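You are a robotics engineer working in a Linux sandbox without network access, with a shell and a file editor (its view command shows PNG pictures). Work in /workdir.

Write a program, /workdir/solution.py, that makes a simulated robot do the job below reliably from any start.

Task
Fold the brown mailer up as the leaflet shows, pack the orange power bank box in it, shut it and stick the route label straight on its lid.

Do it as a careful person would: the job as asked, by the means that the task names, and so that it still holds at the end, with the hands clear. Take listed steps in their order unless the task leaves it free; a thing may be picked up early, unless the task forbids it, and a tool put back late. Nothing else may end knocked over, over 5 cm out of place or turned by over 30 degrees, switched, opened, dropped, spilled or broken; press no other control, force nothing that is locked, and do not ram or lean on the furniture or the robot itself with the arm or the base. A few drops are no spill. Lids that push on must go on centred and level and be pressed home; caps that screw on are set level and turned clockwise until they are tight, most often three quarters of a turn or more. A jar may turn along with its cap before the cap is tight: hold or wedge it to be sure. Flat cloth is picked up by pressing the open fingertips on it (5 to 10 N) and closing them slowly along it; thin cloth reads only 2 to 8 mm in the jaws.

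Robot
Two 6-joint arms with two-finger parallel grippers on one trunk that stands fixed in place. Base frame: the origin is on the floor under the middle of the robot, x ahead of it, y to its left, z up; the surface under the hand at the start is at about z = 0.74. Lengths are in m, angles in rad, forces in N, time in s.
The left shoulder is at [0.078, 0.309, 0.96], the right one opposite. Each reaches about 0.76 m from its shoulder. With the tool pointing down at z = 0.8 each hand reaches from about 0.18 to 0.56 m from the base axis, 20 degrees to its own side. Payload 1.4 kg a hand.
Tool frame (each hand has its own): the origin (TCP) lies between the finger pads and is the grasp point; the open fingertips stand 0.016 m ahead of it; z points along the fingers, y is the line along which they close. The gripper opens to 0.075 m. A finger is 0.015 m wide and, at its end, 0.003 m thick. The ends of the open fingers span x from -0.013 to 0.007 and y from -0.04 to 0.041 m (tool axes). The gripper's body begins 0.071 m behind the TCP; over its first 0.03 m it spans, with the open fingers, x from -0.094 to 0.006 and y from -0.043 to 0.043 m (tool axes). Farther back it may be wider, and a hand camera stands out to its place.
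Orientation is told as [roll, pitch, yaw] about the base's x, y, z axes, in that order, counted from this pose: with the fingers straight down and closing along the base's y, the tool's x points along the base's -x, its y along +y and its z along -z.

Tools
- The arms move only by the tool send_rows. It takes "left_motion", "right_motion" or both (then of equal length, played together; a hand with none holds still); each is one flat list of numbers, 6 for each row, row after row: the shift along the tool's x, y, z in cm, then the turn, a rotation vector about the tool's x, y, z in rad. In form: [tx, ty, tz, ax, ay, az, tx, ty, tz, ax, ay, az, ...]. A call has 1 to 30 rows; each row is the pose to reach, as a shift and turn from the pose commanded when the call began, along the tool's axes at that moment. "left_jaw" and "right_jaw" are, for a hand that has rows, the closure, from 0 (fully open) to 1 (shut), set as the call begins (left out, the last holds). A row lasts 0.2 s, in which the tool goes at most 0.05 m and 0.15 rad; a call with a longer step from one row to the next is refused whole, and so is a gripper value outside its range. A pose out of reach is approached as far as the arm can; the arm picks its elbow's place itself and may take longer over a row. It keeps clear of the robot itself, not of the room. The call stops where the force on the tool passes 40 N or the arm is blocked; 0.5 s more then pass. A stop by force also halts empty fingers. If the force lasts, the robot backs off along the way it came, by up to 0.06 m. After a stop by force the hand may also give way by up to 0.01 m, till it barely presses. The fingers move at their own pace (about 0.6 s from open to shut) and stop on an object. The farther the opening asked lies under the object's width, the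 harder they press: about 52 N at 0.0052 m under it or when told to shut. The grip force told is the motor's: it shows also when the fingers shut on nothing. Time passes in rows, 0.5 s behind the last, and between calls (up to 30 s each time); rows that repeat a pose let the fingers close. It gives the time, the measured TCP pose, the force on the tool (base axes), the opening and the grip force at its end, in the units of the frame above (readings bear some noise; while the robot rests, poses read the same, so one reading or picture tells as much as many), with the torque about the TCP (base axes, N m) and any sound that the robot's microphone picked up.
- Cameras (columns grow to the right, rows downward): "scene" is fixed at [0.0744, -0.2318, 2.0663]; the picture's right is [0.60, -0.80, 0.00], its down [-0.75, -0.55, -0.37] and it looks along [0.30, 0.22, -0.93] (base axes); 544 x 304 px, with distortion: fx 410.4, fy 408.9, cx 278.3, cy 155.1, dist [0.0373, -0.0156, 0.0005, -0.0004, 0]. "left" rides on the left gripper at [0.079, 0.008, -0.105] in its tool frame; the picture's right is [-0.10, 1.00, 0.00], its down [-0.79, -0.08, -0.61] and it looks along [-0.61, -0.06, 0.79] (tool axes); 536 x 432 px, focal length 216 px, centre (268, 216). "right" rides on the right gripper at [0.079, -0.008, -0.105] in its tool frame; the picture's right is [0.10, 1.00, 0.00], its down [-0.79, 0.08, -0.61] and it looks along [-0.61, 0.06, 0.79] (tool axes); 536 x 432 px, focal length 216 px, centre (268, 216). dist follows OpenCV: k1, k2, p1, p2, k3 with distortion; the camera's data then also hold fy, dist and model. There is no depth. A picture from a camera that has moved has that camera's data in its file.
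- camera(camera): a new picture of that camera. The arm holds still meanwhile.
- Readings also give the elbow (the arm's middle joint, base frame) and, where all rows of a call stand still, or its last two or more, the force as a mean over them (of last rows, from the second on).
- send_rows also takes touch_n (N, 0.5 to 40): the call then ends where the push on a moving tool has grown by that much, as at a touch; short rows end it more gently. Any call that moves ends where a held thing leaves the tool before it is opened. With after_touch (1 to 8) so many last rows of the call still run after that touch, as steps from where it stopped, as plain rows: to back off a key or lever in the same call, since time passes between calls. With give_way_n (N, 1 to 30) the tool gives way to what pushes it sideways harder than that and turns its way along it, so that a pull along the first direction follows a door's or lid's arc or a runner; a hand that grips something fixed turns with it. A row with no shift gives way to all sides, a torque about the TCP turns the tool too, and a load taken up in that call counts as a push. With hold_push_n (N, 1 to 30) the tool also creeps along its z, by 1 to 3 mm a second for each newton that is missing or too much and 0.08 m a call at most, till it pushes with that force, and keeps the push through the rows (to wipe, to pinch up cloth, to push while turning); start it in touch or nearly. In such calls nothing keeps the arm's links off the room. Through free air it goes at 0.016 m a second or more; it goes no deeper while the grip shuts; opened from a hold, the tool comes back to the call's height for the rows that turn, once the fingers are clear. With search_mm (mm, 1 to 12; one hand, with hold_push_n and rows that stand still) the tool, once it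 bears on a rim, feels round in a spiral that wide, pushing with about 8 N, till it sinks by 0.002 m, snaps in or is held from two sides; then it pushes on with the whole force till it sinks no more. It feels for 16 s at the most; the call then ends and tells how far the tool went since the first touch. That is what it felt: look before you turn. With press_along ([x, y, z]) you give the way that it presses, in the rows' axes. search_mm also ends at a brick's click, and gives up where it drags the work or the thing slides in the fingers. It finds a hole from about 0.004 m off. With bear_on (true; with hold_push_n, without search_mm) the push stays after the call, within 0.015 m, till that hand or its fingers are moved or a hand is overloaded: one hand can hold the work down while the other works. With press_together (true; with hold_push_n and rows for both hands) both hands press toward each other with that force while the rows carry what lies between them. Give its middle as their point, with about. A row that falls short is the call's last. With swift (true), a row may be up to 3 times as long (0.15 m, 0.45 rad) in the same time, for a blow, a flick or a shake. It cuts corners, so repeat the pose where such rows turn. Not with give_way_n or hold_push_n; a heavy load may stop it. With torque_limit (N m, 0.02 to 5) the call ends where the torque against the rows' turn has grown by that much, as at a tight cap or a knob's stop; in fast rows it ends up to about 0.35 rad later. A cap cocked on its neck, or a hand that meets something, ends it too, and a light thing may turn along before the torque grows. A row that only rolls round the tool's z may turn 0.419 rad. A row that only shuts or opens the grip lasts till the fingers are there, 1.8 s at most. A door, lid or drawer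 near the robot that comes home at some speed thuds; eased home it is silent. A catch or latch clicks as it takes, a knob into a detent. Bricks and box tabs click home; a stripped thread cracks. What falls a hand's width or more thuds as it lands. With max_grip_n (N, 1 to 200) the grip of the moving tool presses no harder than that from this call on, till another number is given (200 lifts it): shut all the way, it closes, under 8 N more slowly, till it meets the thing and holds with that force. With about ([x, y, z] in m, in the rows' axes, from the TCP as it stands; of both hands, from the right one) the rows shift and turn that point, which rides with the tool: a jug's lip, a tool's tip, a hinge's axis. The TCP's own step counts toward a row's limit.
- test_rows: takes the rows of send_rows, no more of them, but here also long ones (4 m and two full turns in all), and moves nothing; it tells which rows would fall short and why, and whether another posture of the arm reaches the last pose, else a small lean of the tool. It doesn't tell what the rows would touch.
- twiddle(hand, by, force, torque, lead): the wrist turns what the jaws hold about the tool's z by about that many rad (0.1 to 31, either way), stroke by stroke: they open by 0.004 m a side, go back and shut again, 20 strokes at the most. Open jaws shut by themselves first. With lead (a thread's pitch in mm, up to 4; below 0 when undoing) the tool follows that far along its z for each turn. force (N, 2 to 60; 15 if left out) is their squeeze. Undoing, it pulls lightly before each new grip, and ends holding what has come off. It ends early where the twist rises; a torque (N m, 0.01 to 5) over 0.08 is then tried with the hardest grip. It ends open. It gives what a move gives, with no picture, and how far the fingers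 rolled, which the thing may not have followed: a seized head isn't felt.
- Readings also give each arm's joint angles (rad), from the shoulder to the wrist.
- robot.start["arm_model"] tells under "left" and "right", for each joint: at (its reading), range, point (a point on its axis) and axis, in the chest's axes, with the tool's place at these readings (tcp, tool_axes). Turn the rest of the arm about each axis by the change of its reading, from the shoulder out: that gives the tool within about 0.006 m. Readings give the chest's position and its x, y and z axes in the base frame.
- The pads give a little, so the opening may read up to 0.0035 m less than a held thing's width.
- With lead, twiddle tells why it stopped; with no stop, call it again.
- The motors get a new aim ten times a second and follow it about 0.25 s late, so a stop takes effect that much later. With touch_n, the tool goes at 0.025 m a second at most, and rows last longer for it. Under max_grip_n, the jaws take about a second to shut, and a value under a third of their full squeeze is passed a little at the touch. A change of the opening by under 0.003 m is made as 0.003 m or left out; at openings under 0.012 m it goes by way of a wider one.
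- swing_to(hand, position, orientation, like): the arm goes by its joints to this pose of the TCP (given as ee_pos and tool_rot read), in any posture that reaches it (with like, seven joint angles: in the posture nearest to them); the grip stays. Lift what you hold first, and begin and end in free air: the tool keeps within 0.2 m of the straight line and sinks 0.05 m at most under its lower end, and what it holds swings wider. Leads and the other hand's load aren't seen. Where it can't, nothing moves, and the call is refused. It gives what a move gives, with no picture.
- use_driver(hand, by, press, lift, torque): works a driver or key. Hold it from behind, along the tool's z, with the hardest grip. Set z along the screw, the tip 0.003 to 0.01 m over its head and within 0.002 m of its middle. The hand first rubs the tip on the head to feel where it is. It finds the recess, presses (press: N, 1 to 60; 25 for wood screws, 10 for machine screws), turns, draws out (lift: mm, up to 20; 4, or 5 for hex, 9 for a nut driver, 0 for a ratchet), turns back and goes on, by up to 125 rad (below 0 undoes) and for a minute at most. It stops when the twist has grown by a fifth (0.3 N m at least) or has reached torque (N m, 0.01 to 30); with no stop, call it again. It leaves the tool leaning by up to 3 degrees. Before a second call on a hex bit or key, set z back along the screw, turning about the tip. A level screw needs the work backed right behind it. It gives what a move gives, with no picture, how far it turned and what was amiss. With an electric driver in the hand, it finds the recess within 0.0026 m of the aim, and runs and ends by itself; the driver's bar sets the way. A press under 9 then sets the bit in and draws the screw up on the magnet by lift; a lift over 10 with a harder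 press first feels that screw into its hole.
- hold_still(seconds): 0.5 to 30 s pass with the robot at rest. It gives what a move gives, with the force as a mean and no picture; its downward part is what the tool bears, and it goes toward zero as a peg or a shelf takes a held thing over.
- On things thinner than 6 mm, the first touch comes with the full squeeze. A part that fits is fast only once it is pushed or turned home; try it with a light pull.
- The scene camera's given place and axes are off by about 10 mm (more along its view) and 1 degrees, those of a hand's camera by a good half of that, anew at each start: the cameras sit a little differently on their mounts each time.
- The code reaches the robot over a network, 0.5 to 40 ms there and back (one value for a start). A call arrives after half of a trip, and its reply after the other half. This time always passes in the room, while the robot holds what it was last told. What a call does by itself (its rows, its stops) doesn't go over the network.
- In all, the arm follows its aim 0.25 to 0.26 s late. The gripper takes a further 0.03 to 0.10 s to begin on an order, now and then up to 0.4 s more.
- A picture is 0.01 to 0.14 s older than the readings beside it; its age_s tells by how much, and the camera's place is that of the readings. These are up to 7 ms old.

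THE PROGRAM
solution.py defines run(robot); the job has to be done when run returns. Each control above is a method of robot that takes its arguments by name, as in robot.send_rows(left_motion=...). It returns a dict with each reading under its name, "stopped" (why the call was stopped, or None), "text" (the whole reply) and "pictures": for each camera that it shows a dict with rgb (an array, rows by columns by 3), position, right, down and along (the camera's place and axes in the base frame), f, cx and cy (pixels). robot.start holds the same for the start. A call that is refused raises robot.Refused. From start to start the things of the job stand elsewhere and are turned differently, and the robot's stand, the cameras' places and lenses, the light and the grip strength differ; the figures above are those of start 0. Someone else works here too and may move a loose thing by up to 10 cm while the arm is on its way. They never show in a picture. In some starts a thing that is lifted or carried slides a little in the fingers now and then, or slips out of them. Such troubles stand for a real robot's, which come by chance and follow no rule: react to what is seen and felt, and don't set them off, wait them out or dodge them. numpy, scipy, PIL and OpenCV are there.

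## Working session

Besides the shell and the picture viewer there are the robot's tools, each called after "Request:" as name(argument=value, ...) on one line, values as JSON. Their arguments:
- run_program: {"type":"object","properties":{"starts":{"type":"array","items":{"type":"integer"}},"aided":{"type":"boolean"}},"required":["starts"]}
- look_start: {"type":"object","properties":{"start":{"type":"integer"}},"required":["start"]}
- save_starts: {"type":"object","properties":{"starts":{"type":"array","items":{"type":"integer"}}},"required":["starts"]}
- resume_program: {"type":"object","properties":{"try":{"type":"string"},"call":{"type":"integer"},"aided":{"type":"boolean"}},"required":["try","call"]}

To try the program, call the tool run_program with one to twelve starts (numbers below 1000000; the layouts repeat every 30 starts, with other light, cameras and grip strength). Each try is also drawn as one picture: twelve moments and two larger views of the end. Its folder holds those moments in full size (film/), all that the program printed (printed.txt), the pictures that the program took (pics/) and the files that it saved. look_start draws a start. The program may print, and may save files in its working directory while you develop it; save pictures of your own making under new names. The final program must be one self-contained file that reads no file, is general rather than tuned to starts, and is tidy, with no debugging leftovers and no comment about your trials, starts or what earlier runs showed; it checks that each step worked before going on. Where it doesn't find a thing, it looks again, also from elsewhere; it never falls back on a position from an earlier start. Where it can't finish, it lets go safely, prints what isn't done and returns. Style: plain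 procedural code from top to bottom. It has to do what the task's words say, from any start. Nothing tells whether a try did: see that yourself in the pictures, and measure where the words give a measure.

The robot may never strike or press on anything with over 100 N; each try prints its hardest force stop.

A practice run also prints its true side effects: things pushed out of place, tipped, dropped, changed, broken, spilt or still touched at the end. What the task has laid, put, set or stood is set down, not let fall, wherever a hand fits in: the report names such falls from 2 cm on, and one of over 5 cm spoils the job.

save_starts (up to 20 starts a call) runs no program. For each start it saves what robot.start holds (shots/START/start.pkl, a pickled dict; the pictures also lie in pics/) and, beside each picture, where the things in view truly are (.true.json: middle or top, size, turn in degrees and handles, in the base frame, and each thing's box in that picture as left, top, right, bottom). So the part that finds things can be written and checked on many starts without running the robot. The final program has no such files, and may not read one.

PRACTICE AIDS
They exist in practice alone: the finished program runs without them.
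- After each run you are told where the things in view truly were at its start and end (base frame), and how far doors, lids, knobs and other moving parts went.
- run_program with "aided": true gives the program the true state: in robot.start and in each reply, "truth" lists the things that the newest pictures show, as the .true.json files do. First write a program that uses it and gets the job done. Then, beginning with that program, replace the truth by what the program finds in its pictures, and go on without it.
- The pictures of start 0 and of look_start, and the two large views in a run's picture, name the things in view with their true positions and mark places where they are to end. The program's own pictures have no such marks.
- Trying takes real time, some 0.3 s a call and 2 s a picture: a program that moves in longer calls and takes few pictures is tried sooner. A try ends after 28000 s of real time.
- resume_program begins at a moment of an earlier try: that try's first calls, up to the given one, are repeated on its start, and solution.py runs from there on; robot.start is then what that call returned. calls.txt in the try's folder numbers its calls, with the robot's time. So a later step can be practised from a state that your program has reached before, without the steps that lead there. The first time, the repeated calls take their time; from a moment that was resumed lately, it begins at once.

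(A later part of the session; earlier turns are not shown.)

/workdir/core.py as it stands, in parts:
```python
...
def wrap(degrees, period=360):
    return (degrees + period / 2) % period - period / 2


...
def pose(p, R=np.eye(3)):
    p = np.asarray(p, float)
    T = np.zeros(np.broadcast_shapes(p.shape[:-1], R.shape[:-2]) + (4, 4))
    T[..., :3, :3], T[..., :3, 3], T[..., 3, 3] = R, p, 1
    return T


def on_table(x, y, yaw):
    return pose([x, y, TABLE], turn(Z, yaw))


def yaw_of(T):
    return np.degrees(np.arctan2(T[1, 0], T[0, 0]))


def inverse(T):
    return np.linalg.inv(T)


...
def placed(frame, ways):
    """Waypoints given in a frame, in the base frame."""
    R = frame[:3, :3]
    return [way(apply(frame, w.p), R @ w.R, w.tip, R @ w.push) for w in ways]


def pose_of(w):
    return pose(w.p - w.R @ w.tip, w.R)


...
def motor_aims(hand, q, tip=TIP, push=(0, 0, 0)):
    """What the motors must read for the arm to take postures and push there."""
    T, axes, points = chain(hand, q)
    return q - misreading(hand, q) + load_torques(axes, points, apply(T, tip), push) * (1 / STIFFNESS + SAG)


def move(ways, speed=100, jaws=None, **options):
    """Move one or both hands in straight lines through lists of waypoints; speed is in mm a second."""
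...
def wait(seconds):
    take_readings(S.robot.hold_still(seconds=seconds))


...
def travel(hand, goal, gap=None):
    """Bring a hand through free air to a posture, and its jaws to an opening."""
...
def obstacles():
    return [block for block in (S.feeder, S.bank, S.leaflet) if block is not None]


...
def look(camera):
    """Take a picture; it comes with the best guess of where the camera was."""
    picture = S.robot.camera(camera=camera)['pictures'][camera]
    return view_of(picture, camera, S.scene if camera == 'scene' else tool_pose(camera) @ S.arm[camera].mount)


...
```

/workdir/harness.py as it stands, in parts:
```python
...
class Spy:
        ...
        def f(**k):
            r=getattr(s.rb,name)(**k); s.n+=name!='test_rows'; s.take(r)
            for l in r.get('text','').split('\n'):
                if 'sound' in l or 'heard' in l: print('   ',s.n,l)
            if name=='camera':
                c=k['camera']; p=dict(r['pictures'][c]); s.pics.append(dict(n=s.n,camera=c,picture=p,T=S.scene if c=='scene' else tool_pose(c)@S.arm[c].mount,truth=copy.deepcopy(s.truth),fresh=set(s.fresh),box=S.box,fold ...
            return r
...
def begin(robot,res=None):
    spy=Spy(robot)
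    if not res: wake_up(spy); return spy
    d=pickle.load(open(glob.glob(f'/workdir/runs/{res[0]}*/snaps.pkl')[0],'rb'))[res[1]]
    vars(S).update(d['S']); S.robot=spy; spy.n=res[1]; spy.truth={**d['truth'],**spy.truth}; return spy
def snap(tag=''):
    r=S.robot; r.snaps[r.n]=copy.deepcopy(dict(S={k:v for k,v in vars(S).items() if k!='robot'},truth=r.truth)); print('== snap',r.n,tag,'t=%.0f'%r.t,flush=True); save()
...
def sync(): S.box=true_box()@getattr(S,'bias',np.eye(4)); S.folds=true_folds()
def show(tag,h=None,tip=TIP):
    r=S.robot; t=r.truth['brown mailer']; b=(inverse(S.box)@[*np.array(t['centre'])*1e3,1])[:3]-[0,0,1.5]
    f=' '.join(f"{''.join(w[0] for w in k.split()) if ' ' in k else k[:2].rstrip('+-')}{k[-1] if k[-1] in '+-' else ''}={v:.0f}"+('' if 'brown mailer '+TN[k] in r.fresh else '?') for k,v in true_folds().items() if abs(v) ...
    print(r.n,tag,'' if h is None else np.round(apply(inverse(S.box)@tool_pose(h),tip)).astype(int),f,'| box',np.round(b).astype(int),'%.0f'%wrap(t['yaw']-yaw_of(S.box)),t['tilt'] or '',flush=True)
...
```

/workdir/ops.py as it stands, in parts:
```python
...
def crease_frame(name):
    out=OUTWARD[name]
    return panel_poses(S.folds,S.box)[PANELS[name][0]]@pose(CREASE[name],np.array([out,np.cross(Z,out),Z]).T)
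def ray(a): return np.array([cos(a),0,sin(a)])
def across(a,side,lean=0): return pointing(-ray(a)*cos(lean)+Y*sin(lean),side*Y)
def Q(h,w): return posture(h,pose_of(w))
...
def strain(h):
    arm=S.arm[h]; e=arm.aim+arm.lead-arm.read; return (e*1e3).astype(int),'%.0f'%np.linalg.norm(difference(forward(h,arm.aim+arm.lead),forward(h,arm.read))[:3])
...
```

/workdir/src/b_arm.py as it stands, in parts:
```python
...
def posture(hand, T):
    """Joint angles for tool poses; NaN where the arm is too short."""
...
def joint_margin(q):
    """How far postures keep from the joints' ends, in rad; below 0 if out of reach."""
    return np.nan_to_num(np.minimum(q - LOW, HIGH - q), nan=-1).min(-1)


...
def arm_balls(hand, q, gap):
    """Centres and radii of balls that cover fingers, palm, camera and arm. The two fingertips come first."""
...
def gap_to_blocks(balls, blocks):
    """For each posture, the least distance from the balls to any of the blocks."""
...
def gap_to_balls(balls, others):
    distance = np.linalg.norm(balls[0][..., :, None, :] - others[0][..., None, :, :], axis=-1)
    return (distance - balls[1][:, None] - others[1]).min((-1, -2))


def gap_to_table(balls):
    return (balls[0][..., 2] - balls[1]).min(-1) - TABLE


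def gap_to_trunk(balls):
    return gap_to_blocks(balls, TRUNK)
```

```bash
cd /workdir; cat src/c_motion.py ops.py harness.py dry.py solution.py
```

```text
# ---------------------------------------------------------------- moving

def way(p, R, tip=TIP, push=(0, 0, 0)):
    """A waypoint: the tool's point `tip` lies at p, its axes are R, and it bears on things with `push`."""
    return SimpleNamespace(p=np.array(p, float), R=R, tip=np.array(tip, float), push=np.array(push, float))


def placed(frame, ways):
    """Waypoints given in a frame, in the base frame."""
    R = frame[:3, :3]
    return [way(apply(frame, w.p), R @ w.R, w.tip, R @ w.push) for w in ways]


def pose_of(w):
    return pose(w.p - w.R @ w.tip, w.R)


def take_readings(reply):
    for hand in HANDS:
        arm = S.arm[hand]
        R = Rotation.from_euler('xyz', reply[hand + '_tool_rot']).as_matrix() @ DOWN
        arm.read = motor_angles(hand, pose(np.array(reply[hand + '_ee_pos']) * 1e3, R))
        if not np.abs(arm.read - np.array(reply[hand + '_joint angles'])[JOINTS]).max() < 0.004:
            arm.read = np.array(reply[hand + '_joint angles'])[JOINTS]
        arm.gap = reply[hand + '_finger_gap'] * 1e3
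    S.text = reply['text']


def restart_from_readings(hand, command=None):
    """Plan on from where the arm is; `command` is the pose that it was last told, if not that same one."""
    arm = S.arm[hand]
    arm.command = told_pose(hand, arm.read) if command is None else command
    arm.aim, arm.lead = arm.read, np.nan_to_num(motor_angles(hand, arm.command) - arm.read)
    arm.q, arm.push = arm.read + misreading(hand, arm.read), np.zeros(3)


def send(aims, jaws=None, **options):
    """Run the motors through lists of aims, leading each joint by the lag that its friction causes."""
    poses = {hand: [S.arm[hand].command] for hand in aims}
    for k in range(len(next(iter(aims.values())))):
        steps = {}
        for hand in aims:
            arm, change = S.arm[hand], aims[hand][k] - S.arm[hand].aim
            arm.lead = np.where(np.abs(change) > 3e-4, np.sign(change) * (arm.friction + BACKLASH), arm.lead)
            arm.aim = aims[hand][k]
            steps[hand] = difference(told_pose(hand, np.clip(arm.aim + arm.lead, LOW, HIGH)), poses[hand][-1])
        rows = 1 + int(max(max(np.linalg.norm(d[:3]) / 48, np.linalg.norm(d[3:]) / 0.145) for d in steps.values()))
        for hand, step in steps.items():
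            poses[hand] += [nudged(poses[hand][-1], step * (i + 1) / rows) for i in range(rows)]
    for first in range(1, len(poses[hand]), 30):
        for hand in aims:
            batch = inverse(S.arm[hand].command) @ np.array(poses[hand][first:first + 30])
            S.arm[hand].command = poses[hand][first:first + 30][-1]
            options[hand + '_motion'] = np.c_[batch[:, :3, 3] / 10, to_rotvec(batch[:, :3, :3])].ravel().tolist()
            if hand in (jaws or {}):
                options[hand + '_jaw'] = float(1 - jaws[hand] / OPEN)
        reply = S.robot.send_rows(**options)
        take_readings(reply)
        if reply['stopped'] or 'out of reach' in reply['text']:
            for hand in aims:
                restart_from_readings(hand)
                S.arm[hand].lost = True
            raise Failed(reply['stopped'] or 'the arm fell short of a pose')


def motor_aims(hand, q, tip=TIP, push=(0, 0, 0)):
    """What the motors must read for the arm to take postures and push there."""
    T, axes, points = chain(hand, q)
    return q - misreading(hand, q) + load_torques(axes, points, apply(T, tip), push) * (1 / STIFFNESS + SAG)


def move(ways, speed=100, jaws=None, **options):
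    """Move one or both hands in straight lines through lists of waypoints; speed is in mm a second."""
    aims = {hand: [] for hand in ways}
    state = {hand: (S.arm[hand].q, S.arm[hand].push) for hand in ways}
    for i in range(max(map(len, ways.values()))):
        legs, rows = {}, 1
        for hand in ways:
            w, (q, push) = ways[hand][min(i, len(ways[hand]) - 1)], state[hand]
            begin = forward(hand, q) @ pose(w.tip)
            step = difference(pose(w.p, w.R), begin)
            legs[hand] = (w, begin, step, push)
            rows = max(rows, np.linalg.norm(step[:3]) / (0.2 * speed), np.linalg.norm(step[3:]) / 0.08,
                       np.linalg.norm(w.push - push) / 4)
        shares = np.linspace(0, 1, int(np.ceil(rows - 1e-3)) + 1)[1:]
        for hand, (w, begin, step, push) in legs.items():
            q = posture(hand, np.array([nudged(begin, step * t) for t in shares]) @ pose(-w.tip))
            if joint_margin(q).min() < -0.03:
                raise Failed(f'the {hand} hand cannot reach {np.round(w.p)}')
            aims[hand] += list(motor_aims(hand, q, w.tip, push + (w.push - push) * shares[:, None]))
            state[hand] = (q[-1], w.push)
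    for hand in ways:
        S.arm[hand].q, S.arm[hand].push = state[hand]
    send(aims, jaws, **options)


def set_jaws(hand, gap, force=None):
    options = {} if force is None else {'max_grip_n': force}
    send({hand: [S.arm[hand].aim]}, {hand: gap}, **options)


def wait(seconds):
    take_readings(S.robot.hold_still(seconds=seconds))


def settle(hand, tolerance=1.0):
    """In free air, take out what the arm still lacks to its aim."""
    arm = S.arm[hand]
    for _ in range(3):
        lacking = arm.aim - arm.read
        if np.linalg.norm(apply(forward(hand, arm.aim), TIP) - apply(forward(hand, arm.read), TIP)) < tolerance:
            return
        onward = lacking * arm.lead > 0
        back = np.where(np.abs(lacking) > 0.003, lacking - (arm.lead + lacking), arm.lead)
        arm.lead = np.where(onward, arm.lead + lacking, back)
        send({hand: [arm.aim]})


def clearance(hand, q, gap, blocks, other=None):
    """How far postures keep from the table, the trunk, the other arm and the blocks."""
    balls = arm_balls(hand, q, gap)
    other = other or arm_balls(OTHER[hand], S.arm[OTHER[hand]].q, S.arm[OTHER[hand]].gap)
    return np.minimum.reduce([gap_to_table(balls), gap_to_trunk(balls) - 10, gap_to_balls(balls, other),
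                              gap_to_blocks(balls, blocks)])


def joint_path(hand, corners):
    """Postures along straight lines in joint space, a row's worth apart."""
    path = []
    for a, b in zip(corners, corners[1:]):
        probe = forward(hand, np.linspace(a, b, 9))
        length = np.linalg.norm(np.diff(probe[:, :3, 3], axis=0), axis=1).sum()
        rows = int(max(length / 38, np.linalg.norm(b - a) / 0.13)) + 1
        path += list(np.linspace(a, b, rows + 1)[1:])


def free_path(hand, goal, gap, blocks):
    """A path in joint space that keeps 25 mm clear, or as far as its two ends do."""
    begin = S.arm[hand].q
    ends = clearance(hand, np.array([begin, goal]), gap, blocks)
    random = np.random.default_rng(0)

    def raised(q, spread):
        T = forward(hand, q)
        shift = -T[:3, 2] * random.uniform(0, 90) + Z * random.uniform(0, 1.5 * spread)
        return posture(hand, nudged(T, np.r_[shift + random.normal(0, spread / 3, 3), random.normal(0, spread / 500, 3)]))

    for attempt in range(600):
        spread = min(40 + 2 * attempt, 200)
        middle = [[], [raised((begin + goal) / 2, spread)], [raised(begin, spread), raised(goal, spread)],
                  [raised(q, spread) for q in (begin, (begin + goal) / 2, goal)]][attempt and 1 + attempt % 3]
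        if middle and joint_margin(np.array(middle)).min() < 0.03:
            continue
        path = joint_path(hand, [begin, *middle, goal])
        fine = np.linspace(np.vstack([begin, path[:-1]]), path, 3, axis=1)[:, 1:].reshape(-1, 6)
        count = np.arange(len(fine))
        needed = np.minimum(25, np.minimum(ends[0] - 2 + 2 * count, ends[1] - 2 + 2 * count[::-1]))
        if (clearance(hand, fine, gap, blocks) >= needed).all():
            return path
    raise Failed(f'the {hand} hand has no free way')


def travel(hand, goal, gap=None):
    """Bring a hand through free air to a posture, and its jaws to an opening."""
    arm = S.arm[hand]
    if joint_margin(goal) < -0.03:
        raise Failed(f'the {hand} hand cannot reach its goal')
    path = free_path(hand, goal, max(arm.gap, gap or 0), obstacles() + panel_blocks(S.folds, S.box))
    arm.q, arm.push = goal, np.zeros(3)
    send({hand: list(motor_aims(hand, np.vstack([path, goal])))}, None if gap is None else {hand: gap})
    if arm.lost:
        command_anew(hand)


def command_anew(hand):
    """After a call that was cut short, make sure of the commanded pose again by naming one."""
    T = told_pose(hand, S.arm[hand].aim)
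    take_readings(S.robot.swing_to(hand=hand, position=(T[:3, 3] / 1e3).tolist(), orientation=Rotation.from_matrix(
        T[:3, :3] @ DOWN).as_euler('xyz').tolist(), like=np.insert(S.arm[hand].aim, 2, 0).tolist()))
    restart_from_readings(hand, T)
    S.arm[hand].lost = False


def parking(hand):
    return posture(hand, pose([230, -470 * SIDE[hand], 990], pointing(-Z, [-1, SIDE[hand] * 0.6, 0])))


def park(hand, gap=None):
    if np.abs(S.arm[hand].q - parking(hand)).max() > 0.15:
        travel(hand, parking(hand), gap)


def obstacles():
    return [block for block in (S.feeder, S.bank, S.leaflet) if block is not None]


"""dev: candidate operations"""
from harness import *
def crease_frame(name):
    out=OUTWARD[name]
    return panel_poses(S.folds,S.box)[PANELS[name][0]]@pose(CREASE[name],np.array([out,np.cross(Z,out),Z]).T)
def ray(a): return np.array([cos(a),0,sin(a)])
def across(a,side,lean=0): return pointing(-ray(a)*cos(lean)+Y*sin(lean),side*Y)
def Q(h,w): return posture(h,pose_of(w))
def go(h,frame,ways,tag=None,gap=None,**k):
    ways=placed(frame,ways if isinstance(ways,list) else [ways]); move({h:ways},jaws=None if gap is None else {h:gap},**k)
    if tag: show(tag,h,ways[-1].tip)
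def fly(h,frame,w,gap=None): travel(h,Q(h,placed(frame,[w])[0]),gap)
def hold(h,p,R,F=12,back=45):
    p=np.array([*p,CARD+1.5*np.hypot(R[0,2],R[1,2])]); up=p-R[:,2]*back+Z*15
    fly(h,S.box,way(up,R),0); go(h,S.box,[way(p+6*Z,R),way(p-2*Z,R),way(p,R,push=(0,0,-F))],'hold',speed=60)
    return placed(S.box,[way(p,R),way(p+12*Z,R),way(up,R)])
def unhold(h,ways): move({h:ways})
def force(h):
    arm=S.arm[h]; T,ax,pt=chain(h,arm.q); lag=arm.aim-arm.read; p=apply(T,TIP)
    return S.box[:3,:3].T@np.linalg.lstsq(np.cross(ax,p-pt)/arm.friction[:,None]/STIFFNESS[:,None],lag/arm.friction,rcond=None)[0]
def strain(h):
    arm=S.arm[h]; e=arm.aim+arm.lead-arm.read; return (e*1e3).astype(int),'%.0f'%np.linalg.norm(difference(forward(h,arm.aim+arm.lead),forward(h,arm.read))[:3])
def lift(h,name,L,v,side,tilt=7,lean=0,N=6,N1=9,P=10,G=50,steps=((3,8,16,25,35,45),),speed=30,T=3):
    F=crease_frame(name); R=across(90-tilt,side,lean); tip=(0,side*G/2,16); V=Y*v
    fly(h,F,way(V+[L+5,0,35],R,tip),G)
    go(h,F,[way(V+[L+5,0,6],R,tip),way(V+[L+5,0,-3.5],R,tip),way(V+[L+5,0,-1.5],R,tip,(0,0,-P))],'down',speed=40)
    go(h,F,[way(V+[L,0,-1.5],R,tip,(-N,0,-P))]+[way(V+[L,0,-1.5],R,tip,(-N,0,-p)) for p in np.linspace(P,0,4)[1:]],'push',speed=20); print('       F',force(h),*strain(h))
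    for A in steps: go(h,F,[way(V+L*ray(a)-Z*1.5,R,tip,-np.interp(a,[0,3,20,45],[N,N1,N1,N])*ray(a)+min(a/3,T)*ray(a+90)) for a in A],'up%d'%A[-1],speed=speed); print('       F',force(h),*strain(h))
    return F,R,tip,V
def tips(h):
    g=S.arm[h].gap; T=inverse(S.box)@tool_pose(h); return 'fr %.1f gap %.1f F %.1f'%(true_folds()['front'],g,S.robot.last[h+'_finger_force']),apply(T,[[0,g/2,16],[0,-g/2,16]]).ravel()
def pinch(h,name,L,v,side,plan,g=62,lean=0,speed=40,out=3.5,P=17):
    F=crease_frame(name); V=Y*v; a0=S.folds[name]; t0=max(-2.3,a0-8); b=OPEN-L-out
    def W(t,gap,z,P,b,outer=0.):
        R=across(90+t,side,lean); tip=np.array([0,-side*(gap/2+1.25*(1+np.sign(t))),16]); shift=np.array([0,side*outer*gap,0])
        return way(V+[-b-1.25*(1+np.sign(t)),0,z]+R@shift,R,tip+shift,(0,0,-P))
    fly(h,F,W(t0,75,35,0,b),75)
    go(h,F,[W(t0,75,6,0,b)],speed=40); settle(h,.7); o=.2*(t0<0)
    go(h,F,[W(t0,75,-3,0,b),W(t0,75,1.5,P,b,o)],speed=30); print(*tips(h))
    c=g+4; b=c-L+1.5
    go(h,F,[W(t0,c,1.5,P,b,o)]*2,gap=g); print(*tips(h))
    for t,P in plan:
        go(h,F,W(t0+t,c-t/15,1.5,P,b),speed=speed); print(t,*tips(h),force(h))
    wait(5); print(*tips(h))
    go(h,F,[W(t0+t,c,1.5,4,b)],gap=75); go(h,F,[W(t0+t,75,50,0,b)]); wait(2); show('off'); sync()
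def seize(h,name,L,v,side,e=55,lean=0,depth=22,G=44):
    """grip a raised flap"""
    F=crease_frame(name); V=Y*v; R=across(e,side,lean); tip=np.array([0,side*G/2,16]); E=V+L*ray(S.folds[name]); n=ray(e+90)
    d=min(depth,(E[2]-6)/sin(e))
    fly(h,F,way(E+25*ray(e)-2*n+12*Z,R,tip),G)
    go(h,F,[way(E+6*ray(e)-7*n,R,tip),way(E-(d-5)*ray(e)-5*n,R,tip),way(E-d*ray(e)+0*n,R,tip)],'under',speed=40)
    go(h,F,[way(V+(L-depth)*ray(e),R)],speed=60,gap=0,max_grip_n=35); wait(1); show('gap %.1f'%S.arm[h].gap,h)
    return lambda a,P=3,r=L-depth,lean=lean:placed(F,[way(V+r*ray(a),across(a,side,lean),push=(0,0,-P))])[0]
"""dev only: truth helpers, snapshots for resume, dry run"""
import pickle,glob,copy,sys,time
import core
from core import *
np.set_printoptions(precision=1,suppress=True,linewidth=200)
TN={'front':'front wall','back':'back wall','lid':'lid','tuck':'tuck flap'}
for m,s in (('+','right '),('-','left ')):
    for a,b in (('front ear','front ear'),('back ear','back ear'),('outer','outer wall'),('top','wall top'),('inner','inner wall'),('wing','lid wing')): TN[a+m]=s+b
class Spy:
    def __init__(s,rb): s.rb=rb; s.start=rb.start; s.Refused=rb.Refused; s.n=0; s.truth={}; s.fresh=set(); s.pics=[]; s.snaps={}; s.take(rb.start); s.t=0
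    def take(s,r):
        if 'left_finger_force' in r: s.last=r
        if r.get('truth'): s.fresh={t['name'] for t in r['truth']}
        for t in r.get('truth',[]): s.truth[t['name']]=t
        s.t=r.get('t',getattr(s,'t',0))
    def __getattr__(s,name):
        def f(**k):
            r=getattr(s.rb,name)(**k); s.n+=name!='test_rows'; s.take(r)
            for l in r.get('text','').split('\n'):
                if 'sound' in l or 'heard' in l: print('   ',s.n,l)
            if name=='camera':
                c=k['camera']; p=dict(r['pictures'][c]); s.pics.append(dict(n=s.n,camera=c,picture=p,T=S.scene if c=='scene' else tool_pose(c)@S.arm[c].mount,truth=copy.deepcopy(s.truth),fresh=set(s.fresh),box=S.box,folds=dict(S.folds),arm=copy.deepcopy(S.arm)))
            return r
        return f
def begin(robot,res=None):
    spy=Spy(robot)
    if not res: wake_up(spy); return spy
    d=pickle.load(open(glob.glob(f'/workdir/runs/{res[0]}*/snaps.pkl')[0],'rb'))[res[1]]
    vars(S).update(d['S']); S.robot=spy; spy.n=res[1]; spy.truth={**d['truth'],**spy.truth}; return spy
def snap(tag=''):
    r=S.robot; r.snaps[r.n]=copy.deepcopy(dict(S={k:v for k,v in vars(S).items() if k!='robot'},truth=r.truth)); print('== snap',r.n,tag,'t=%.0f'%r.t,flush=True); save()
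def save(): pickle.dump(S.robot.snaps,open('snaps.pkl','wb')); pickle.dump(S.robot.pics,open('pics.pkl','wb'))
def true_box(T=None):
    t=(T or S.robot.truth)['brown mailer']; return on_table(*np.array(t['centre'][:2])*1e3,t['yaw'])
def true_folds(T=None): T=T or S.robot.truth; return {k:T.get('brown mailer '+TN[k],{}).get('now',0.) for k in NAMES[1:]}
def block(t,size): return pose(np.array(t['centre'])*1e3,turn(Z,t['yaw'])),np.array(size)/2
def true_room():
    T=S.robot.truth; S.leaflet=(pose([800,100,840]),np.array([160,450,110]))
    if 'orange power bank box' in T: S.bank=block(T['orange power bank box'],(110,50,30))
    if 'route label' in T:
        t=T['route label']; S.feeder=(on_table(*np.array(t['centre'][:2])*1e3,t['yaw'])@pose([0,32,38]),np.array([62,75,38]))
def sync(): S.box=true_box()@getattr(S,'bias',np.eye(4)); S.folds=true_folds()
def show(tag,h=None,tip=TIP):
    r=S.robot; t=r.truth['brown mailer']; b=(inverse(S.box)@[*np.array(t['centre'])*1e3,1])[:3]-[0,0,1.5]
    f=' '.join(f"{''.join(w[0] for w in k.split()) if ' ' in k else k[:2].rstrip('+-')}{k[-1] if k[-1] in '+-' else ''}={v:.0f}"+('' if 'brown mailer '+TN[k] in r.fresh else '?') for k,v in true_folds().items() if abs(v)>1.5)
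    print(r.n,tag,'' if h is None else np.round(apply(inverse(S.box)@tool_pose(h),tip)).astype(int),f,'| box',np.round(b).astype(int),'%.0f'%wrap(t['yaw']-yaw_of(S.box)),t['tilt'] or '',flush=True)
def guarded(f):
    def run(robot):
        try: f(robot)
        except Failed as e:
            import traceback; print('FAILED',[(x.name,x.lineno) for x in traceback.extract_tb(e.__traceback__)][1:4],e)
        finally: save()
    return run
import sys,os,pickle,json,runpy,glob,traceback
import harness
from harness import *
class Mock:
    class Refused(Exception): pass
    def __init__(s,n,res=None):
        st=pickle.load(open(f'/workdir/shots/{n}/start.pkl','rb')); st['truth']=json.load(open(f'/workdir/shots/{n}/pics/000_scene.true.json'))['things']
        s.start=st; s.r=dict(st); s.r['text']=''; s.t=0; s.seen={0}; s.gap={h:75 for h in HANDS}
        s.T={h:pose(np.array(st[h+'_ee_pos'])*1e3,Rotation.from_euler('xyz',st[h+'_tool_rot']).as_matrix()@DOWN) for h in HANDS}
        if res:
            d=pickle.load(open(glob.glob(f'/workdir/runs/{res[0]}*/snaps.pkl')[0],'rb'))[int(res[1])]; s.r['truth']=list(d['truth'].values())
            S.arm=d['S']['arm']; s.T={h:d['S']['arm'][h].command for h in HANDS}; s.gap={h:d['S']['arm'][h].gap for h in HANDS}
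            for h in HANDS: s.set(h,s.T[h])
            s.start=dict(s.r)
    def warn(s,t):
        l=str([f.lineno for f in traceback.extract_stack() if 'solution' in f.filename or f.filename.endswith('ops.py')])
        if l not in s.seen: s.seen.add(l); so.write('!! '+l+t+'\n')
    def set(s,h,T):
        s.T[h]=T; q=motor_angles(h,T); o=OTHER[h]
        if joint_margin(q)<-.006: s.warn(f'range {h} {np.round(q,2).tolist()}'); return
        b=arm_balls(h,q,s.gap[h]); g=gap_to_trunk(b); d=gap_to_balls(b,arm_balls(o,motor_angles(o,s.T[o]),s.gap[o]))
        if g<0 or d<0: s.warn(f'{h} trunk {g:.0f} hands {d:.0f}')
        if hasattr(S,'arm') and h in S.arm and hasattr(S.arm[h],'aim') and s.last: T=told_pose(h,S.arm[h].aim); q=S.arm[h].aim
        s.r[h+'_ee_pos']=list(T[:3,3]/1e3); s.r[h+'_tool_rot']=list(Rotation.from_matrix(T[:3,:3]@DOWN).as_euler('xyz')); s.r[h+'_joint angles']=list(np.insert(q,2,0)); s.r[h+'_finger_gap']=max(s.gap[h],2)/1e3
    last=False
    def swing_to(s,hand,position,orientation,like=None): s.set(hand,pose(np.array(position)*1e3,Rotation.from_euler('xyz',orientation).as_matrix()@DOWN)); return s.out(2)
    def out(s,t): s.t+=t; s.r['t']=s.t; return dict(s.r)
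    def send_rows(s,**k):
        T0=dict(s.T); R={h:np.reshape(k[h+'_motion'],(-1,6)) for h in HANDS if h+'_motion' in k}; n=len(next(iter(R.values())))
        for h in R: s.gap[h]=(1-k[h+'_jaw'])*75 if h+'_jaw' in k else s.gap[h]
        for i in range(n):
            s.last=i==n-1
            for h in R: s.set(h,T0[h]@pose(R[h][i,:3]*10,from_rotvec(R[h][i,3:])))
        return s.out(n*.2+.5)
    def hold_still(s,seconds): return s.out(seconds)
    def camera(s,camera): return dict(s.r)
so=sys.stdout
if __name__=='__main__':
    os.makedirs('tmp/dry',exist_ok=True); m=Mock(int(sys.argv[1]),sys.argv[2:]); os.chdir('tmp/dry'); S.dry=True
    class Q:
        def write(s,t):
            if 'FAILED' in t: s.on=1
            if getattr(s,'on',0): so.write(t)
        def flush(s): pass
    if not os.environ.get('V'): sys.stdout=Q()
    runpy.run_path('/workdir/solution.py')['run'](m)
    so.write(f'dry end t={m.t:.0f}\n')
import sys; sys.path.insert(0,'/workdir')
from ops import *
@guarded
def run(robot):
    begin(robot,('045_start22',82)); h='left'
    W=seize(h,'front',59.7,-28,-1,e=58,lean=0); look(h); look('scene')
    for A in ((70,80,90),(100,110,120),(130,140,147)):
        move({h:[W(a) for a in A]},speed=60); show(A[-1],h); print(strain(h))
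    for i in range(3): wait(3); show('w')
    move({h:[W(a) for a in (130,115,100,90)]},speed=60); show('90',h); snap()
    move({h:[W(90,0),W(90,0,95)]},jaws={h:40},speed=60); show('off'); wait(3); show('off'); look('scene')
```

```bash
cd /workdir; cat src/d_vision.py src/e_calibrate.py; cat sheet.py build.py; ls runs | tail -20
```

```text
# ---------------------------------------------------------------- seeing the mailer

def list_edges():
    """Points along the panels' edges on the flat blank, their outward normals and their panels."""
    points, normals, owners = [], [], []
    for index, name in enumerate(NAMES):
        outline = np.array(PANELS[name][3], float)
        for a, b in zip(outline, np.roll(outline, -1, 0)):
            length = np.linalg.norm(b - a)
            if length > 7.5:
                for t in np.linspace(3 / length, 1 - 3 / length, int(length / 4)):
                    points.append([*(a + (b - a) * t), CARD / 2])
                    normals.append([(b - a)[1] / length, (a - b)[0] / length, 0])
                    owners.append(index)
    return np.array(points), np.array(normals), np.array(owners)


def draw_blank():
    """A map of the flat blank, a pixel a millimetre, that tells the panel at each place."""
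    plan = np.full((560, 560), -1, np.int16)
    for index, name in enumerate(NAMES):
        cv2.fillPoly(plan, [np.round((np.array(PANELS[name][3]) + 279.5) * 16).astype(np.int32)], index, shift=4)
    return plan


def list_carriers():
    """carriers[i, j] tells whether the crease of panel j moves panel i."""
    carriers = np.eye(len(NAMES), dtype=bool)
    for i, name in enumerate(NAMES[1:], 1):
        carriers[i] |= carriers[NAMES.index(PANELS[name][0])]
    return carriers


EDGE_POINTS, EDGE_NORMALS, EDGE_OWNERS = list_edges()
PLAN = draw_blank()
CARRIERS = list_carriers()


def lens_pose(picture):
    u, _, vt = np.linalg.svd(np.array([picture['right'], picture['down'], picture['along']]).T)
    return pose(np.array(picture['position']) * 1e3, u @ vt)


def view_of(picture, camera, T):
    return SimpleNamespace(camera=camera, T=T, rgb=np.asarray(picture['rgb'], np.float32),
                           focal=np.array([picture['f'], picture.get('fy', picture['f'])]),
                           centre=np.array([picture['cx'], picture['cy']]) - 0.5,
                           dist=np.array(picture.get('dist', [0.0] * 5)))


def look(camera):
    """Take a picture; it comes with the best guess of where the camera was."""
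    picture = S.robot.camera(camera=camera)['pictures'][camera]
    return view_of(picture, camera, S.scene if camera == 'scene' else tool_pose(camera) @ S.arm[camera].mount)


def project(view, points):
    """Pixels and depths of points."""
    local = (points - view.T[:3, 3]) @ view.T[:3, :3]
    depth = np.maximum(local[..., 2], 1)
    x, y = np.clip(local[..., 0] / depth, -3, 3), np.clip(local[..., 1] / depth, -3, 3)
    k1, k2, p1, p2, k3 = view.dist
    r = np.minimum(x * x + y * y, 1)
    grow = 1 + r * (k1 + r * (k2 + r * k3))
    bent = [x * grow + 2 * p1 * x * y + p2 * (r + 2 * x * x), y * grow + p1 * (r + 2 * y * y) + 2 * p2 * x * y]
    return np.stack(bent, -1) * view.focal + view.centre, local[..., 2]


def sample(image, pixels):
    """Values at pixels, in between them too; 0 outside the picture."""
    where = [pixels[..., 1], pixels[..., 0]]
    if image.ndim == 2:
        return map_coordinates(image, where, order=1)
    return np.stack([map_coordinates(image[..., k], where, order=1) for k in range(image.shape[2])], -1)


def is_card(rgb):
    r, g, b = np.moveaxis(rgb + 1, -1, 0)
    return (r > 1.08 * g) & (r < 1.62 * g) & (g > 1.33 * b) & (r > 58)


def is_table(rgb):
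    r, g, b = np.moveaxis(rgb + 1, -1, 0)
    return (g > 1.35 * r) & (b > 1.2 * r) & (b < 1.45 * g) & (g > 22)


def first_hits(poses, eye, points):
    """Along rays from the eye through points: the first panel met (or -1), and how far away it is."""
    rays = unit(points - eye)
    local = inverse(poses)
    origins = local[:, :3, :3] @ eye + local[:, :3, 3]
    directions = rays @ np.swapaxes(local[:, :3, :3], 1, 2)
    reach = (CARD / 2 - origins[:, 2:]) / (directions[..., 2] + 1e-9)
    places = np.clip(origins[:, None, :2] + directions[..., :2] * reach[..., None] + 280, 0, 559).astype(int)
    reach[(PLAN[places[..., 1], places[..., 0]] != np.arange(len(poses))[:, None]) | (reach < 0)] = np.inf
    return np.where(np.isfinite(reach.min(0)), reach.argmin(0), -1), reach.min(0)


def visible_edges(view, box, folds):
    """The edge points that a view shows: place, panel, pixel, outward direction in the picture, and what is behind."""
    poses = np.array(list(panel_poses(folds, box).values()))
    eye, R = view.T[:3, 3], poses[EDGE_OWNERS, :3, :3]
    points = np.einsum('nij,nj->ni', R, EDGE_POINTS) + poses[EDGE_OWNERS, :3, 3]
    normals, faces = np.einsum('nij,nj->ni', R, EDGE_NORMALS), R[:, :, 2]
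    facing = ((eye - points) * faces).sum(1)
    points = points - faces * (np.sign(facing * ((eye - points) * normals).sum(1)) * CARD / 2)[:, None]
    across = unit(np.cross(np.cross(normals, faces), points - eye))
    across *= np.sign((across * normals).sum(1))[:, None]
    pixels, depth = project(view, points)
    distance = np.linalg.norm(points - eye, axis=1)
    _, nearest = first_hits(poses, eye, points)
    behind, beyond = first_hits(poses, eye, points + across * np.maximum(4, 3 * depth / view.focal[0])[:, None])
    along = unit(project(view, points + np.cross(normals, faces))[0] - pixels + 1e-9)
    outward = along[:, ::-1] * [1, -1]
    outward *= np.sign((outward * (project(view, points + across)[0] - pixels)).sum(1))[:, None]
    size = np.array(view.rgb.shape[1::-1])
    keep = (depth > 30) & (nearest > distance - 8) & (pixels > 2).all(1) & (pixels < size - 3).all(1)
    keep &= (behind < 0) | (beyond > distance + 10)
    return SimpleNamespace(points=points[keep], owners=EDGE_OWNERS[keep], pixels=pixels[keep],
                           outward=outward[keep], clear=behind[keep] < 0)


def measure_edges(view, edges, reach):
    """How far outward of each edge point, in pixels, the picture goes from card to table; and where it does."""
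    offsets = np.arange(-reach - 3, reach + 3.01, 0.5)
    colours = sample(view.rgb, edges.pixels[:, None] + edges.outward[:, None] * offsets[:, None])
    warmth = colours[..., 0] - 0.8 * colours[..., 1]
    step = warmth[:, 4:-8] - warmth[:, 8:-4]
    fitting = is_card(colours[:, :-12]) & is_table(colours[:, 12:]) & edges.clear[:, None]
    k = (step * fitting / (1 + (offsets[6:-6] / reach) ** 2))[:, 1:-1].argmax(1) + 1
    n = np.arange(len(k))
    a, b, c = step[n, k - 1], step[n, k], step[n, k + 1]
    return offsets[k + 6] + 0.25 * np.clip((a - c) / np.minimum(a - 2 * b + c, -1e-6), -2, 2), fitting[n, k] & (b > 8)


def edge_rates(view, edges, box, folds):
    """How the edges move outward in the picture with the camera's twist, the mailer's twist and its creases."""
    here = edges.points
    gradient = np.stack([((project(view, here + 0.1 * axis)[0] - edges.pixels) * edges.outward).sum(1) / 0.1
                         for axis in (X, Y, Z)], -1)
    camera = -np.c_[gradient, np.cross(here - view.T[:3, 3], gradient)]
    whole = np.c_[gradient, np.cross(here - box[:3, 3], gradient)]
    creases = [np.cross(here - apply(T, CREASE[name]), gradient) @ T[:3, :3] @ np.cross(OUTWARD[name], Z)
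               for name, T in panel_poses(folds, box).items()]
    return camera, np.c_[whole, (np.radians(creases).T * CARRIERS[edges.owners])[:, 1:]]


def spreads(mm, degrees):
    return np.maximum(np.r_[np.broadcast_to(mm, 3), np.radians(np.broadcast_to(degrees, 3))], 1e-5)


def fit_mailer(views, box, folds, box_spread, fold_spread, camera_spread, reaches=(12, 8, 6, 4, 3, 3)):
    """Fit the mailer's pose, its creases and the cameras' poses to the edges in some views.

    The spreads say how far each may be from what is given. The views' poses are changed in place.
    """
    spread = np.r_[box_spread, [fold_spread.get(name, 0.3) for name in NAMES[1:]], np.tile(camera_spread, len(views))]
    shared, guesses, x = 5 + len(NAMES), [view.T for view in views], np.zeros(len(spread))
    fit = SimpleNamespace(box=box, folds=dict(folds))
    for reach in reaches:
        rates, misses, owners, expected = [], [], [], []
        for i, view in enumerate(views):
            edges = visible_edges(view, fit.box, fit.folds)
            miss, found = measure_edges(view, edges, reach)
            rate = np.zeros((len(miss), len(x)))
            rate[:, shared + 6 * i:shared + 6 * i + 6], rate[:, :shared] = edge_rates(view, edges, fit.box, fit.folds)
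            rates.append(rate[found])
            misses.append(miss[found])
            owners.append(edges.owners[found])
        J, miss, step = np.vstack(rates), np.concatenate(misses), np.zeros(len(x))
        for scale in (reach / 2, reach / 3, reach / 5, reach / 6):
            weight = 0.5 / (1 + ((miss - J @ step) / scale) ** 2) / max(1, reach / 4) ** 2
            information = (J.T * weight) @ J + np.diag(spread ** -2.0)
            step = np.linalg.solve(information, J.T @ (weight * miss) - x / spread ** 2)
        x += step
        fit.box = nudged(box, x[:6])
        fit.folds = {name: folds[name] + change for name, change in zip(NAMES[1:], x[6:])}
        for i, view in enumerate(views):
            view.T = nudged(guesses[i], x[shared + 6 * i:shared + 6 * i + 6])
    good = np.abs(miss - J @ step) < 0.8
    fit.count, fit.share = good.sum(), good.sum() / max(len(good), 1)
    fit.counts = dict(zip(NAMES, np.bincount(np.concatenate(owners)[good], minlength=len(NAMES))))
    fit.covariance = np.linalg.inv(information)
    return fit


def search_mailer(view, box, folds, shifts, yaws):
    """Of all these shifts over the table and turns of the mailer, the one that best matches its outline."""
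    blur = max(1.0, 0.4 * np.diff(shifts[:2])[0] * view.focal[0] / np.linalg.norm(view.T[:3, 3] - box[:3, 3]))
    card, table = (cv2.GaussianBlur(mask.astype(np.float32), (0, 0), blur) for mask in (is_card(view.rgb), is_table(view.rgb)))
    grid = np.stack(np.meshgrid(shifts, shifts, [0]), -1).reshape(-1, 1, 3)
    best = (-1, box)
    for yaw in yaws:
        turned = nudged(box, np.r_[0, 0, 0, Z * np.radians(yaw)])
        edges = visible_edges(view, turned, folds)
        pick = np.flatnonzero(edges.clear)[::3]
        pixels, margin = project(view, edges.points[pick] + grid)[0], edges.outward[pick] * (1 + 1.5 * blur)
        score = (sample(card, pixels - margin) * (sample(table, pixels + margin) + 0.3 - 0.3 * sample(card, pixels + margin))).sum(1)
        if score.max() > best[0]:
            best = (score.max(), nudged(turned, np.r_[grid[score.argmax(), 0], 0, 0, 0]))
    return best[1], best[0]


# ---------------------------------------------------------------- calibrating the arms on the flat blank

FINGERTIPS = np.array([[5.5, -39.4, 16], [5.5, 39.4, 16]])     # the corners that the hand's camera sees
ZERO_SPREAD = np.array([8, 12, 12, 60, 30, 50]) * 1e-3


def wake_up(robot):
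    S.robot, S.arm = robot, {}
    S.scene = lens_pose(robot.start['pictures']['scene'])
    S.box, S.folds = pose([0, 0, -1e4]), {name: 0.0 for name in NAMES[1:]}
    S.feeder = S.bank = S.leaflet = None
    for hand in HANDS:
        S.arm[hand] = SimpleNamespace(foot=FOOT[hand], zero=np.zeros(6), sag=SAG, friction=FRICTION, lost=False)
    take_readings(robot.start)
    for hand in HANDS:
        arm = S.arm[hand]
        arm.mount = arm.given_mount = inverse(told_pose(hand, arm.read)) @ lens_pose(robot.start['pictures'][hand])
        restart_from_readings(hand)
        arm.lost = True


def viewing_postures(hand, count):
    """Postures, as unlike as may be, from which the hand's camera sees much of the blank."""
    random = np.random.default_rng(1)
    n = 3000
    tilt, bearing, roll = 45 * np.sqrt(random.random(n)), random.uniform(0, 360, n), random.uniform(0, 360, n)
    R = turn(Z, bearing) @ turn(Y, tilt) @ turn(Z, roll) @ DOWN
    middle = apply(S.box, [0, 50, 0])
    T = pose(middle + random.uniform([-220, -250, 95], [120, 250, 190], (n, 3)), R)
    q = posture(hand, T)
    camera = T @ S.arm[hand].mount
    usable = joint_margin(q) > 0.15
    usable &= (unit(middle - camera[:, :3, 3]) * (camera[:, :3, :3] @ unit([0, -0.3, 1]))).sum(1) > cos(27)
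    q = q[usable]
    q = q[clearance(hand, q, OPEN, obstacles()) > 35]
    if len(q) < count:
        raise Failed(f'the {hand} hand cannot look at the blank')
    scaled, chosen = q * [1.5, 0.7, 0.7, 1, 1.5, 1], [q[:, 5].argmin()]
    while len(chosen) < count:
        chosen.append(np.linalg.norm(scaled[:, None] - scaled[chosen], axis=2).min(1).argmax())
    return sorted(q[chosen], key=lambda p: p[5])


def find_fingertips(views):
    """The pixels of the open fingertips: the ends of what never shows card in the hand's pictures."""
    warmth = np.max([cv2.GaussianBlur(view.rgb[..., 0] - view.rgb[..., 2], (0, 0), 0.7) for view in views], 0)
    guesses = project(SimpleNamespace(**{**vars(views[0]), 'T': S.arm[views[0].camera].mount}), FINGERTIPS)[0]
    tips = []
    for guess in guesses:
        grid = guess + np.stack(np.meshgrid(np.arange(-40, 40, 0.25), np.arange(-35, 45, 0.25)), -1)
        patch = sample(warmth, grid)
        _, parts = cv2.connectedComponents((patch < 0.55 * np.percentile(patch, 70) + 5).astype(np.uint8))
        finger = parts == np.bincount(parts[-1], weights=parts[-1] > 0).argmax()
        rows, columns = np.nonzero(finger)
        end = rows < rows.min() + 8
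        if rows.min() == 0 or not 8 < end.sum() / 4 < 80:
            return None
        tips.append([grid[0, 0, 0] + columns[end].mean() / 4, grid[rows.min(), 0, 1]])
    return np.array(tips)


def solve_calibration(sightings, tips, blank):
    """Find the arms' errors, the cameras' mounts and the blank's pose that explain all the sightings.

    With the tool down in front of its shoulder, an arm reads its position nearly right, whatever its errors.
    """
    trusted = {hand: pose(np.array([[300, 300, 800], [450, 300, 800], [350, 300, 950]]) * [1, -SIDE[hand], 1], DOWN)
               for hand in HANDS}

    def unpack(x):
        for hand, part in zip(HANDS, x[3:].reshape(2, -1)):
            arm = S.arm[hand]
            arm.zero, arm.sag = part[:6] * ZERO_SPREAD, SAG * (1 + 0.2 * part[6:12])
            arm.mount = nudged(arm.given_mount, part[12:18] * spreads(7, 1))
            arm.foot = nudged(FOOT[hand], part[18:] * spreads([20, 10, 10], [0.2, 0.4, 0]) - [0, 0, 0, 0, 0.015, 0])
        return on_table(*(blank[:2, 3] + 25 * x[:2]), yaw_of(blank) + 1.5 * x[2])

    def misses(x):
        box, parts = unpack(x), [x]
        for hand in HANDS:
            q = motor_angles(hand, trusted[hand])
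            parts.append((forward(hand, q + misreading(hand, q)) - trusted[hand])[:, :3, 3].ravel() / 3)
            own = [s for s in sightings if s.view.camera == hand]
            if own:
                read = np.array([s.read for s in own])
                tools = forward(hand, read + misreading(hand, read) - BACKLASH * np.array([s.heading for s in own]))
                cameras = blank @ inverse(box) @ tools @ S.arm[hand].mount
                parts += [s.whiten @ difference(camera, s.view.T) for s, camera in zip(own, cameras)]
            if tips.get(hand) is not None:
                lens = SimpleNamespace(**{**vars(own[0].view), 'T': S.arm[hand].mount})
                parts.append((project(lens, FINGERTIPS)[0] - tips[hand]).ravel() * 1.5)
        return np.concatenate(parts)

    result = least_squares(misses, np.zeros(51), loss='soft_l1', f_scale=2, max_nfev=20)
    box = unpack(result.x)
    for hand in HANDS:
        S.arm[hand].q = S.arm[hand].aim + misreading(hand, S.arm[hand].aim)
    return box, np.sqrt(np.mean(result.fun ** 2))


def sight_blank(hand, blank):
    """Where the hand's camera is, told by the blank's outline; None if that is not plain to see."""
    view = look(hand)
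    found, _ = search_mailer(view, S.box, S.folds, np.arange(-64, 65, 8), (-8, -4, 0, 4, 8))
    view.T = blank @ inverse(found) @ view.T
    fit = fit_mailer([view], blank, S.folds, spreads(0, 0), {}, spreads(25, 7), (20, 14, 10, 6, 4, 3, 3))
    arm = S.arm[hand]
    lag = arm.aim + arm.lead - arm.read
    if fit.count < 70 or fit.share < 0.85 or np.abs(lag).max() > 0.06:
        return None
    covariance = fit.covariance[-6:, -6:] + np.diag(spreads(0.7, 0.15) ** 2)
    return SimpleNamespace(view=view, read=arm.read, heading=np.sign(arm.lead), lag=lag,
                           whiten=np.linalg.inv(np.linalg.cholesky(covariance)))


def calibrate():
    blank, sightings, tips = S.box, [], {}
    for hand in HANDS:
        for q in viewing_postures(hand, 10):
            travel(hand, q, OPEN)
            sighting = sight_blank(hand, blank)
            if sighting:
                sightings.append(sighting)
                if len(sightings) % 3 == 1:
                    S.box, _ = solve_calibration(sightings, tips, blank)
        own = [s for s in sightings if s.view.camera == hand]
        tips[hand] = find_fingertips([s.view for s in own]) if len(own) > 4 else None
        S.arm[hand].friction = np.median([FRICTION, FRICTION] + [np.abs(s.lag) for s in own], 0)
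        park(hand)
    S.box, misfit = solve_calibration(sightings, tips, blank)
    return sightings, tips, misfit


import sys,glob
from PIL import Image, ImageDraw
def sheet(fs,out='tmp/a.png',cols=3,scale=1.0,crop=None):
    ims=[]
    for f in fs:
        a=Image.open(f).convert('RGB')
        if ('left' in f or 'right' in f) and a.size==(536,432): a=a.rotate(180)
        if crop: a=a.crop(crop)
        if scale!=1: a=a.resize((int(a.width*scale),int(a.height*scale)),Image.LANCZOS)
        ImageDraw.Draw(a).text((3,3),f.split('/')[-1],fill=(255,0,0)); ims.append(a)
    w=max(a.width for a in ims); h=max(a.height for a in ims)
    cols=min(cols,len(ims))
    W=Image.new('RGB',(w*cols,h*((len(ims)+cols-1)//cols)))
    for i,a in enumerate(ims): W.paste(a,((i%cols)*w,(i//cols)*h))
    W.save(out)
if __name__=='__main__':
    import argparse
    p=argparse.ArgumentParser(); p.add_argument('fs',nargs='+'); p.add_argument('-c',type=int,default=3); p.add_argument('-s',type=float,default=1); p.add_argument('-o',default='tmp/a.png'); p.add_argument('-k',type=int,nargs=4)
    a=p.parse_args(); sheet(a.fs,a.o,a.c,a.s,a.k)
import glob,sys
def source(): return ''.join(open(f).read() for f in sorted(glob.glob('/workdir/src/*.py')))
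if __name__=='__main__': open(sys.argv[1] if len(sys.argv)>1 else '/workdir/core.py','w').write(source())
028_start22
029_start22
030_start22
031_start22
032_start22
033_start22
034_start15
034_start20
034_start22
035_start22
036_start22
037_start22
038_start22
039_start22
040_start22
041_start22
042_start22
043_start22
044_start22
045_start22
```

View /workdir/start0/pics/000_scene.png

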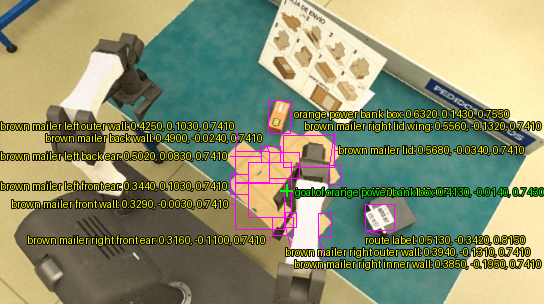

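```bash
cd /workdir; cat >> ops.py <<'EOF'
import itertools
def ease(h,ways,gap=0,blocks=None,other=None,detail=False):
    """least room (mm) along waypoints"""
    q=posture(h,np.array([pose_of(w) for w in ways])); m=joint_margin(q).min()
    if m<0: return -100+m
    aims=motor_aims(h,q,TIP,np.array([w.push for w in ways])); m=min(m,joint_margin(aims).min())
    b=arm_balls(h,q,gap); a=arm_balls(h,aims,gap); body=(b[0][:,6:],b[1][6:])
    s=[150*m,gap_to_trunk(a).min()-8,gap_to_table(body).min()+5,gap_to_blocks(b,obstacles()).min()-5]
    if blocks: s.append(gap_to_blocks(body,blocks).min()+5)
    if other: s.append(min(gap_to_balls(b,other).min(),gap_to_balls(a,other).min())-8)
    return np.round(s) if detail else min(s)
def choose(f,cost=lambda **k:0,**opts):
    best=max(((min(f(**k),25)-cost(**k),i,k) for i,k in enumerate(dict(zip(opts,v)) for v in itertools.product(*opts.values()))),key=lambda x:x[0])
    print('   chose',{k:v for k,v in best[2].items() if len(opts[k])>1},'%.0f'%f(**best[2])); return best[2]
def seize_ways(name,L,v,side,e,lean,depth=22,G=44):
    F=crease_frame(name); V=Y*v; R=across(e,side,lean); tip=np.array([0,side*G/2,16]); E=V+L*ray(S.folds[name]); n=ray(e+90); u=-R[:,2]
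    d=min(depth,(E[2]-6)/sin(e))
    return placed(F,[way(E+25*ray(e)-2*n+12*Z,R,tip),way(E+6*ray(e)-7*n,R,tip),way(E-(d-5)*ray(e)-5*n,R,tip),way(E-d*ray(e)+0*n,R,tip),way(V+(L-depth)*ray(e),R)])
def held(name,r,v,side,lean,a,P=0,box=None):
    F=crease_frame(name)
    if box is not None: F=box@inverse(S.box)@F
    return placed(F,[way(Y*v+r*ray(a),across(a,side,lean),push=(0,0,-P))])[0]
def between(A,B,t,turns=0):
    return on_table(*(A[:2,3]*(1-t)+B[:2,3]*t),yaw_of(A)+t*(wrap(yaw_of(B)-yaw_of(A))+360*turns))
EOF
cat > solution.py <<'EOF'
import sys; sys.path.insert(0,'/workdir')
from ops import *
@guarded
def run(robot):
    begin(robot,('045_start22',82)); G=on_table(410,-40,0); L=59.7; r=L-22
    def W(h,v,side,e,lean):
        return seize_ways('front',L,v,side,e,lean),[held('front',r,v,side,lean,80,0,pose(4*Z)@between(S.box,G,t)) for t in np.linspace(0,1,5)],[held('front',r,v,side,lean,a,2,G) for a in (90,105,120,132,142)]
    k=choose(lambda **k:ease(k['h'],sum(W(**k),[]),20),lambda **k:.1*abs(k['lean'])+.2*abs(k['e']-55),h=['left'],v=[-28,28],side=[1,-1],e=[55,62,70],lean=[-30,-15,0,15,30])
    h=k['h']; a,b,c=W(**k)
    travel(h,Q(h,a[0]),44); move({h:a[1:4]},speed=40); show('under',h)
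    move({h:a[4:]},speed=60,jaws={h:0},max_grip_n=30); wait(1); show('gap %.1f'%S.arm[h].gap,h); look(h)
    move({h:b},speed=80); S.box=G; show('carried',h); look('scene'); snap()
    move({h:c},speed=60); show('over',h); print(strain(h))
    for i in range(2): wait(4); show('w')
    move({h:c[3::-1]},speed=60); show('90',h)
    move({h:[c[0],held('front',95,k['v'],k['side'],k['lean'],90)]},jaws={h:40},speed=60); show('off'); wait(3); show('off'); sync(); snap(); look('scene')
EOF
V=1 python dry.py 22 045_start22 82 | grep -E "chose|!!|FAIL|dry"
```

```text
   chose {'v': 28, 'side': -1, 'e': 70, 'lean': 30} 4
dry end t=34
```

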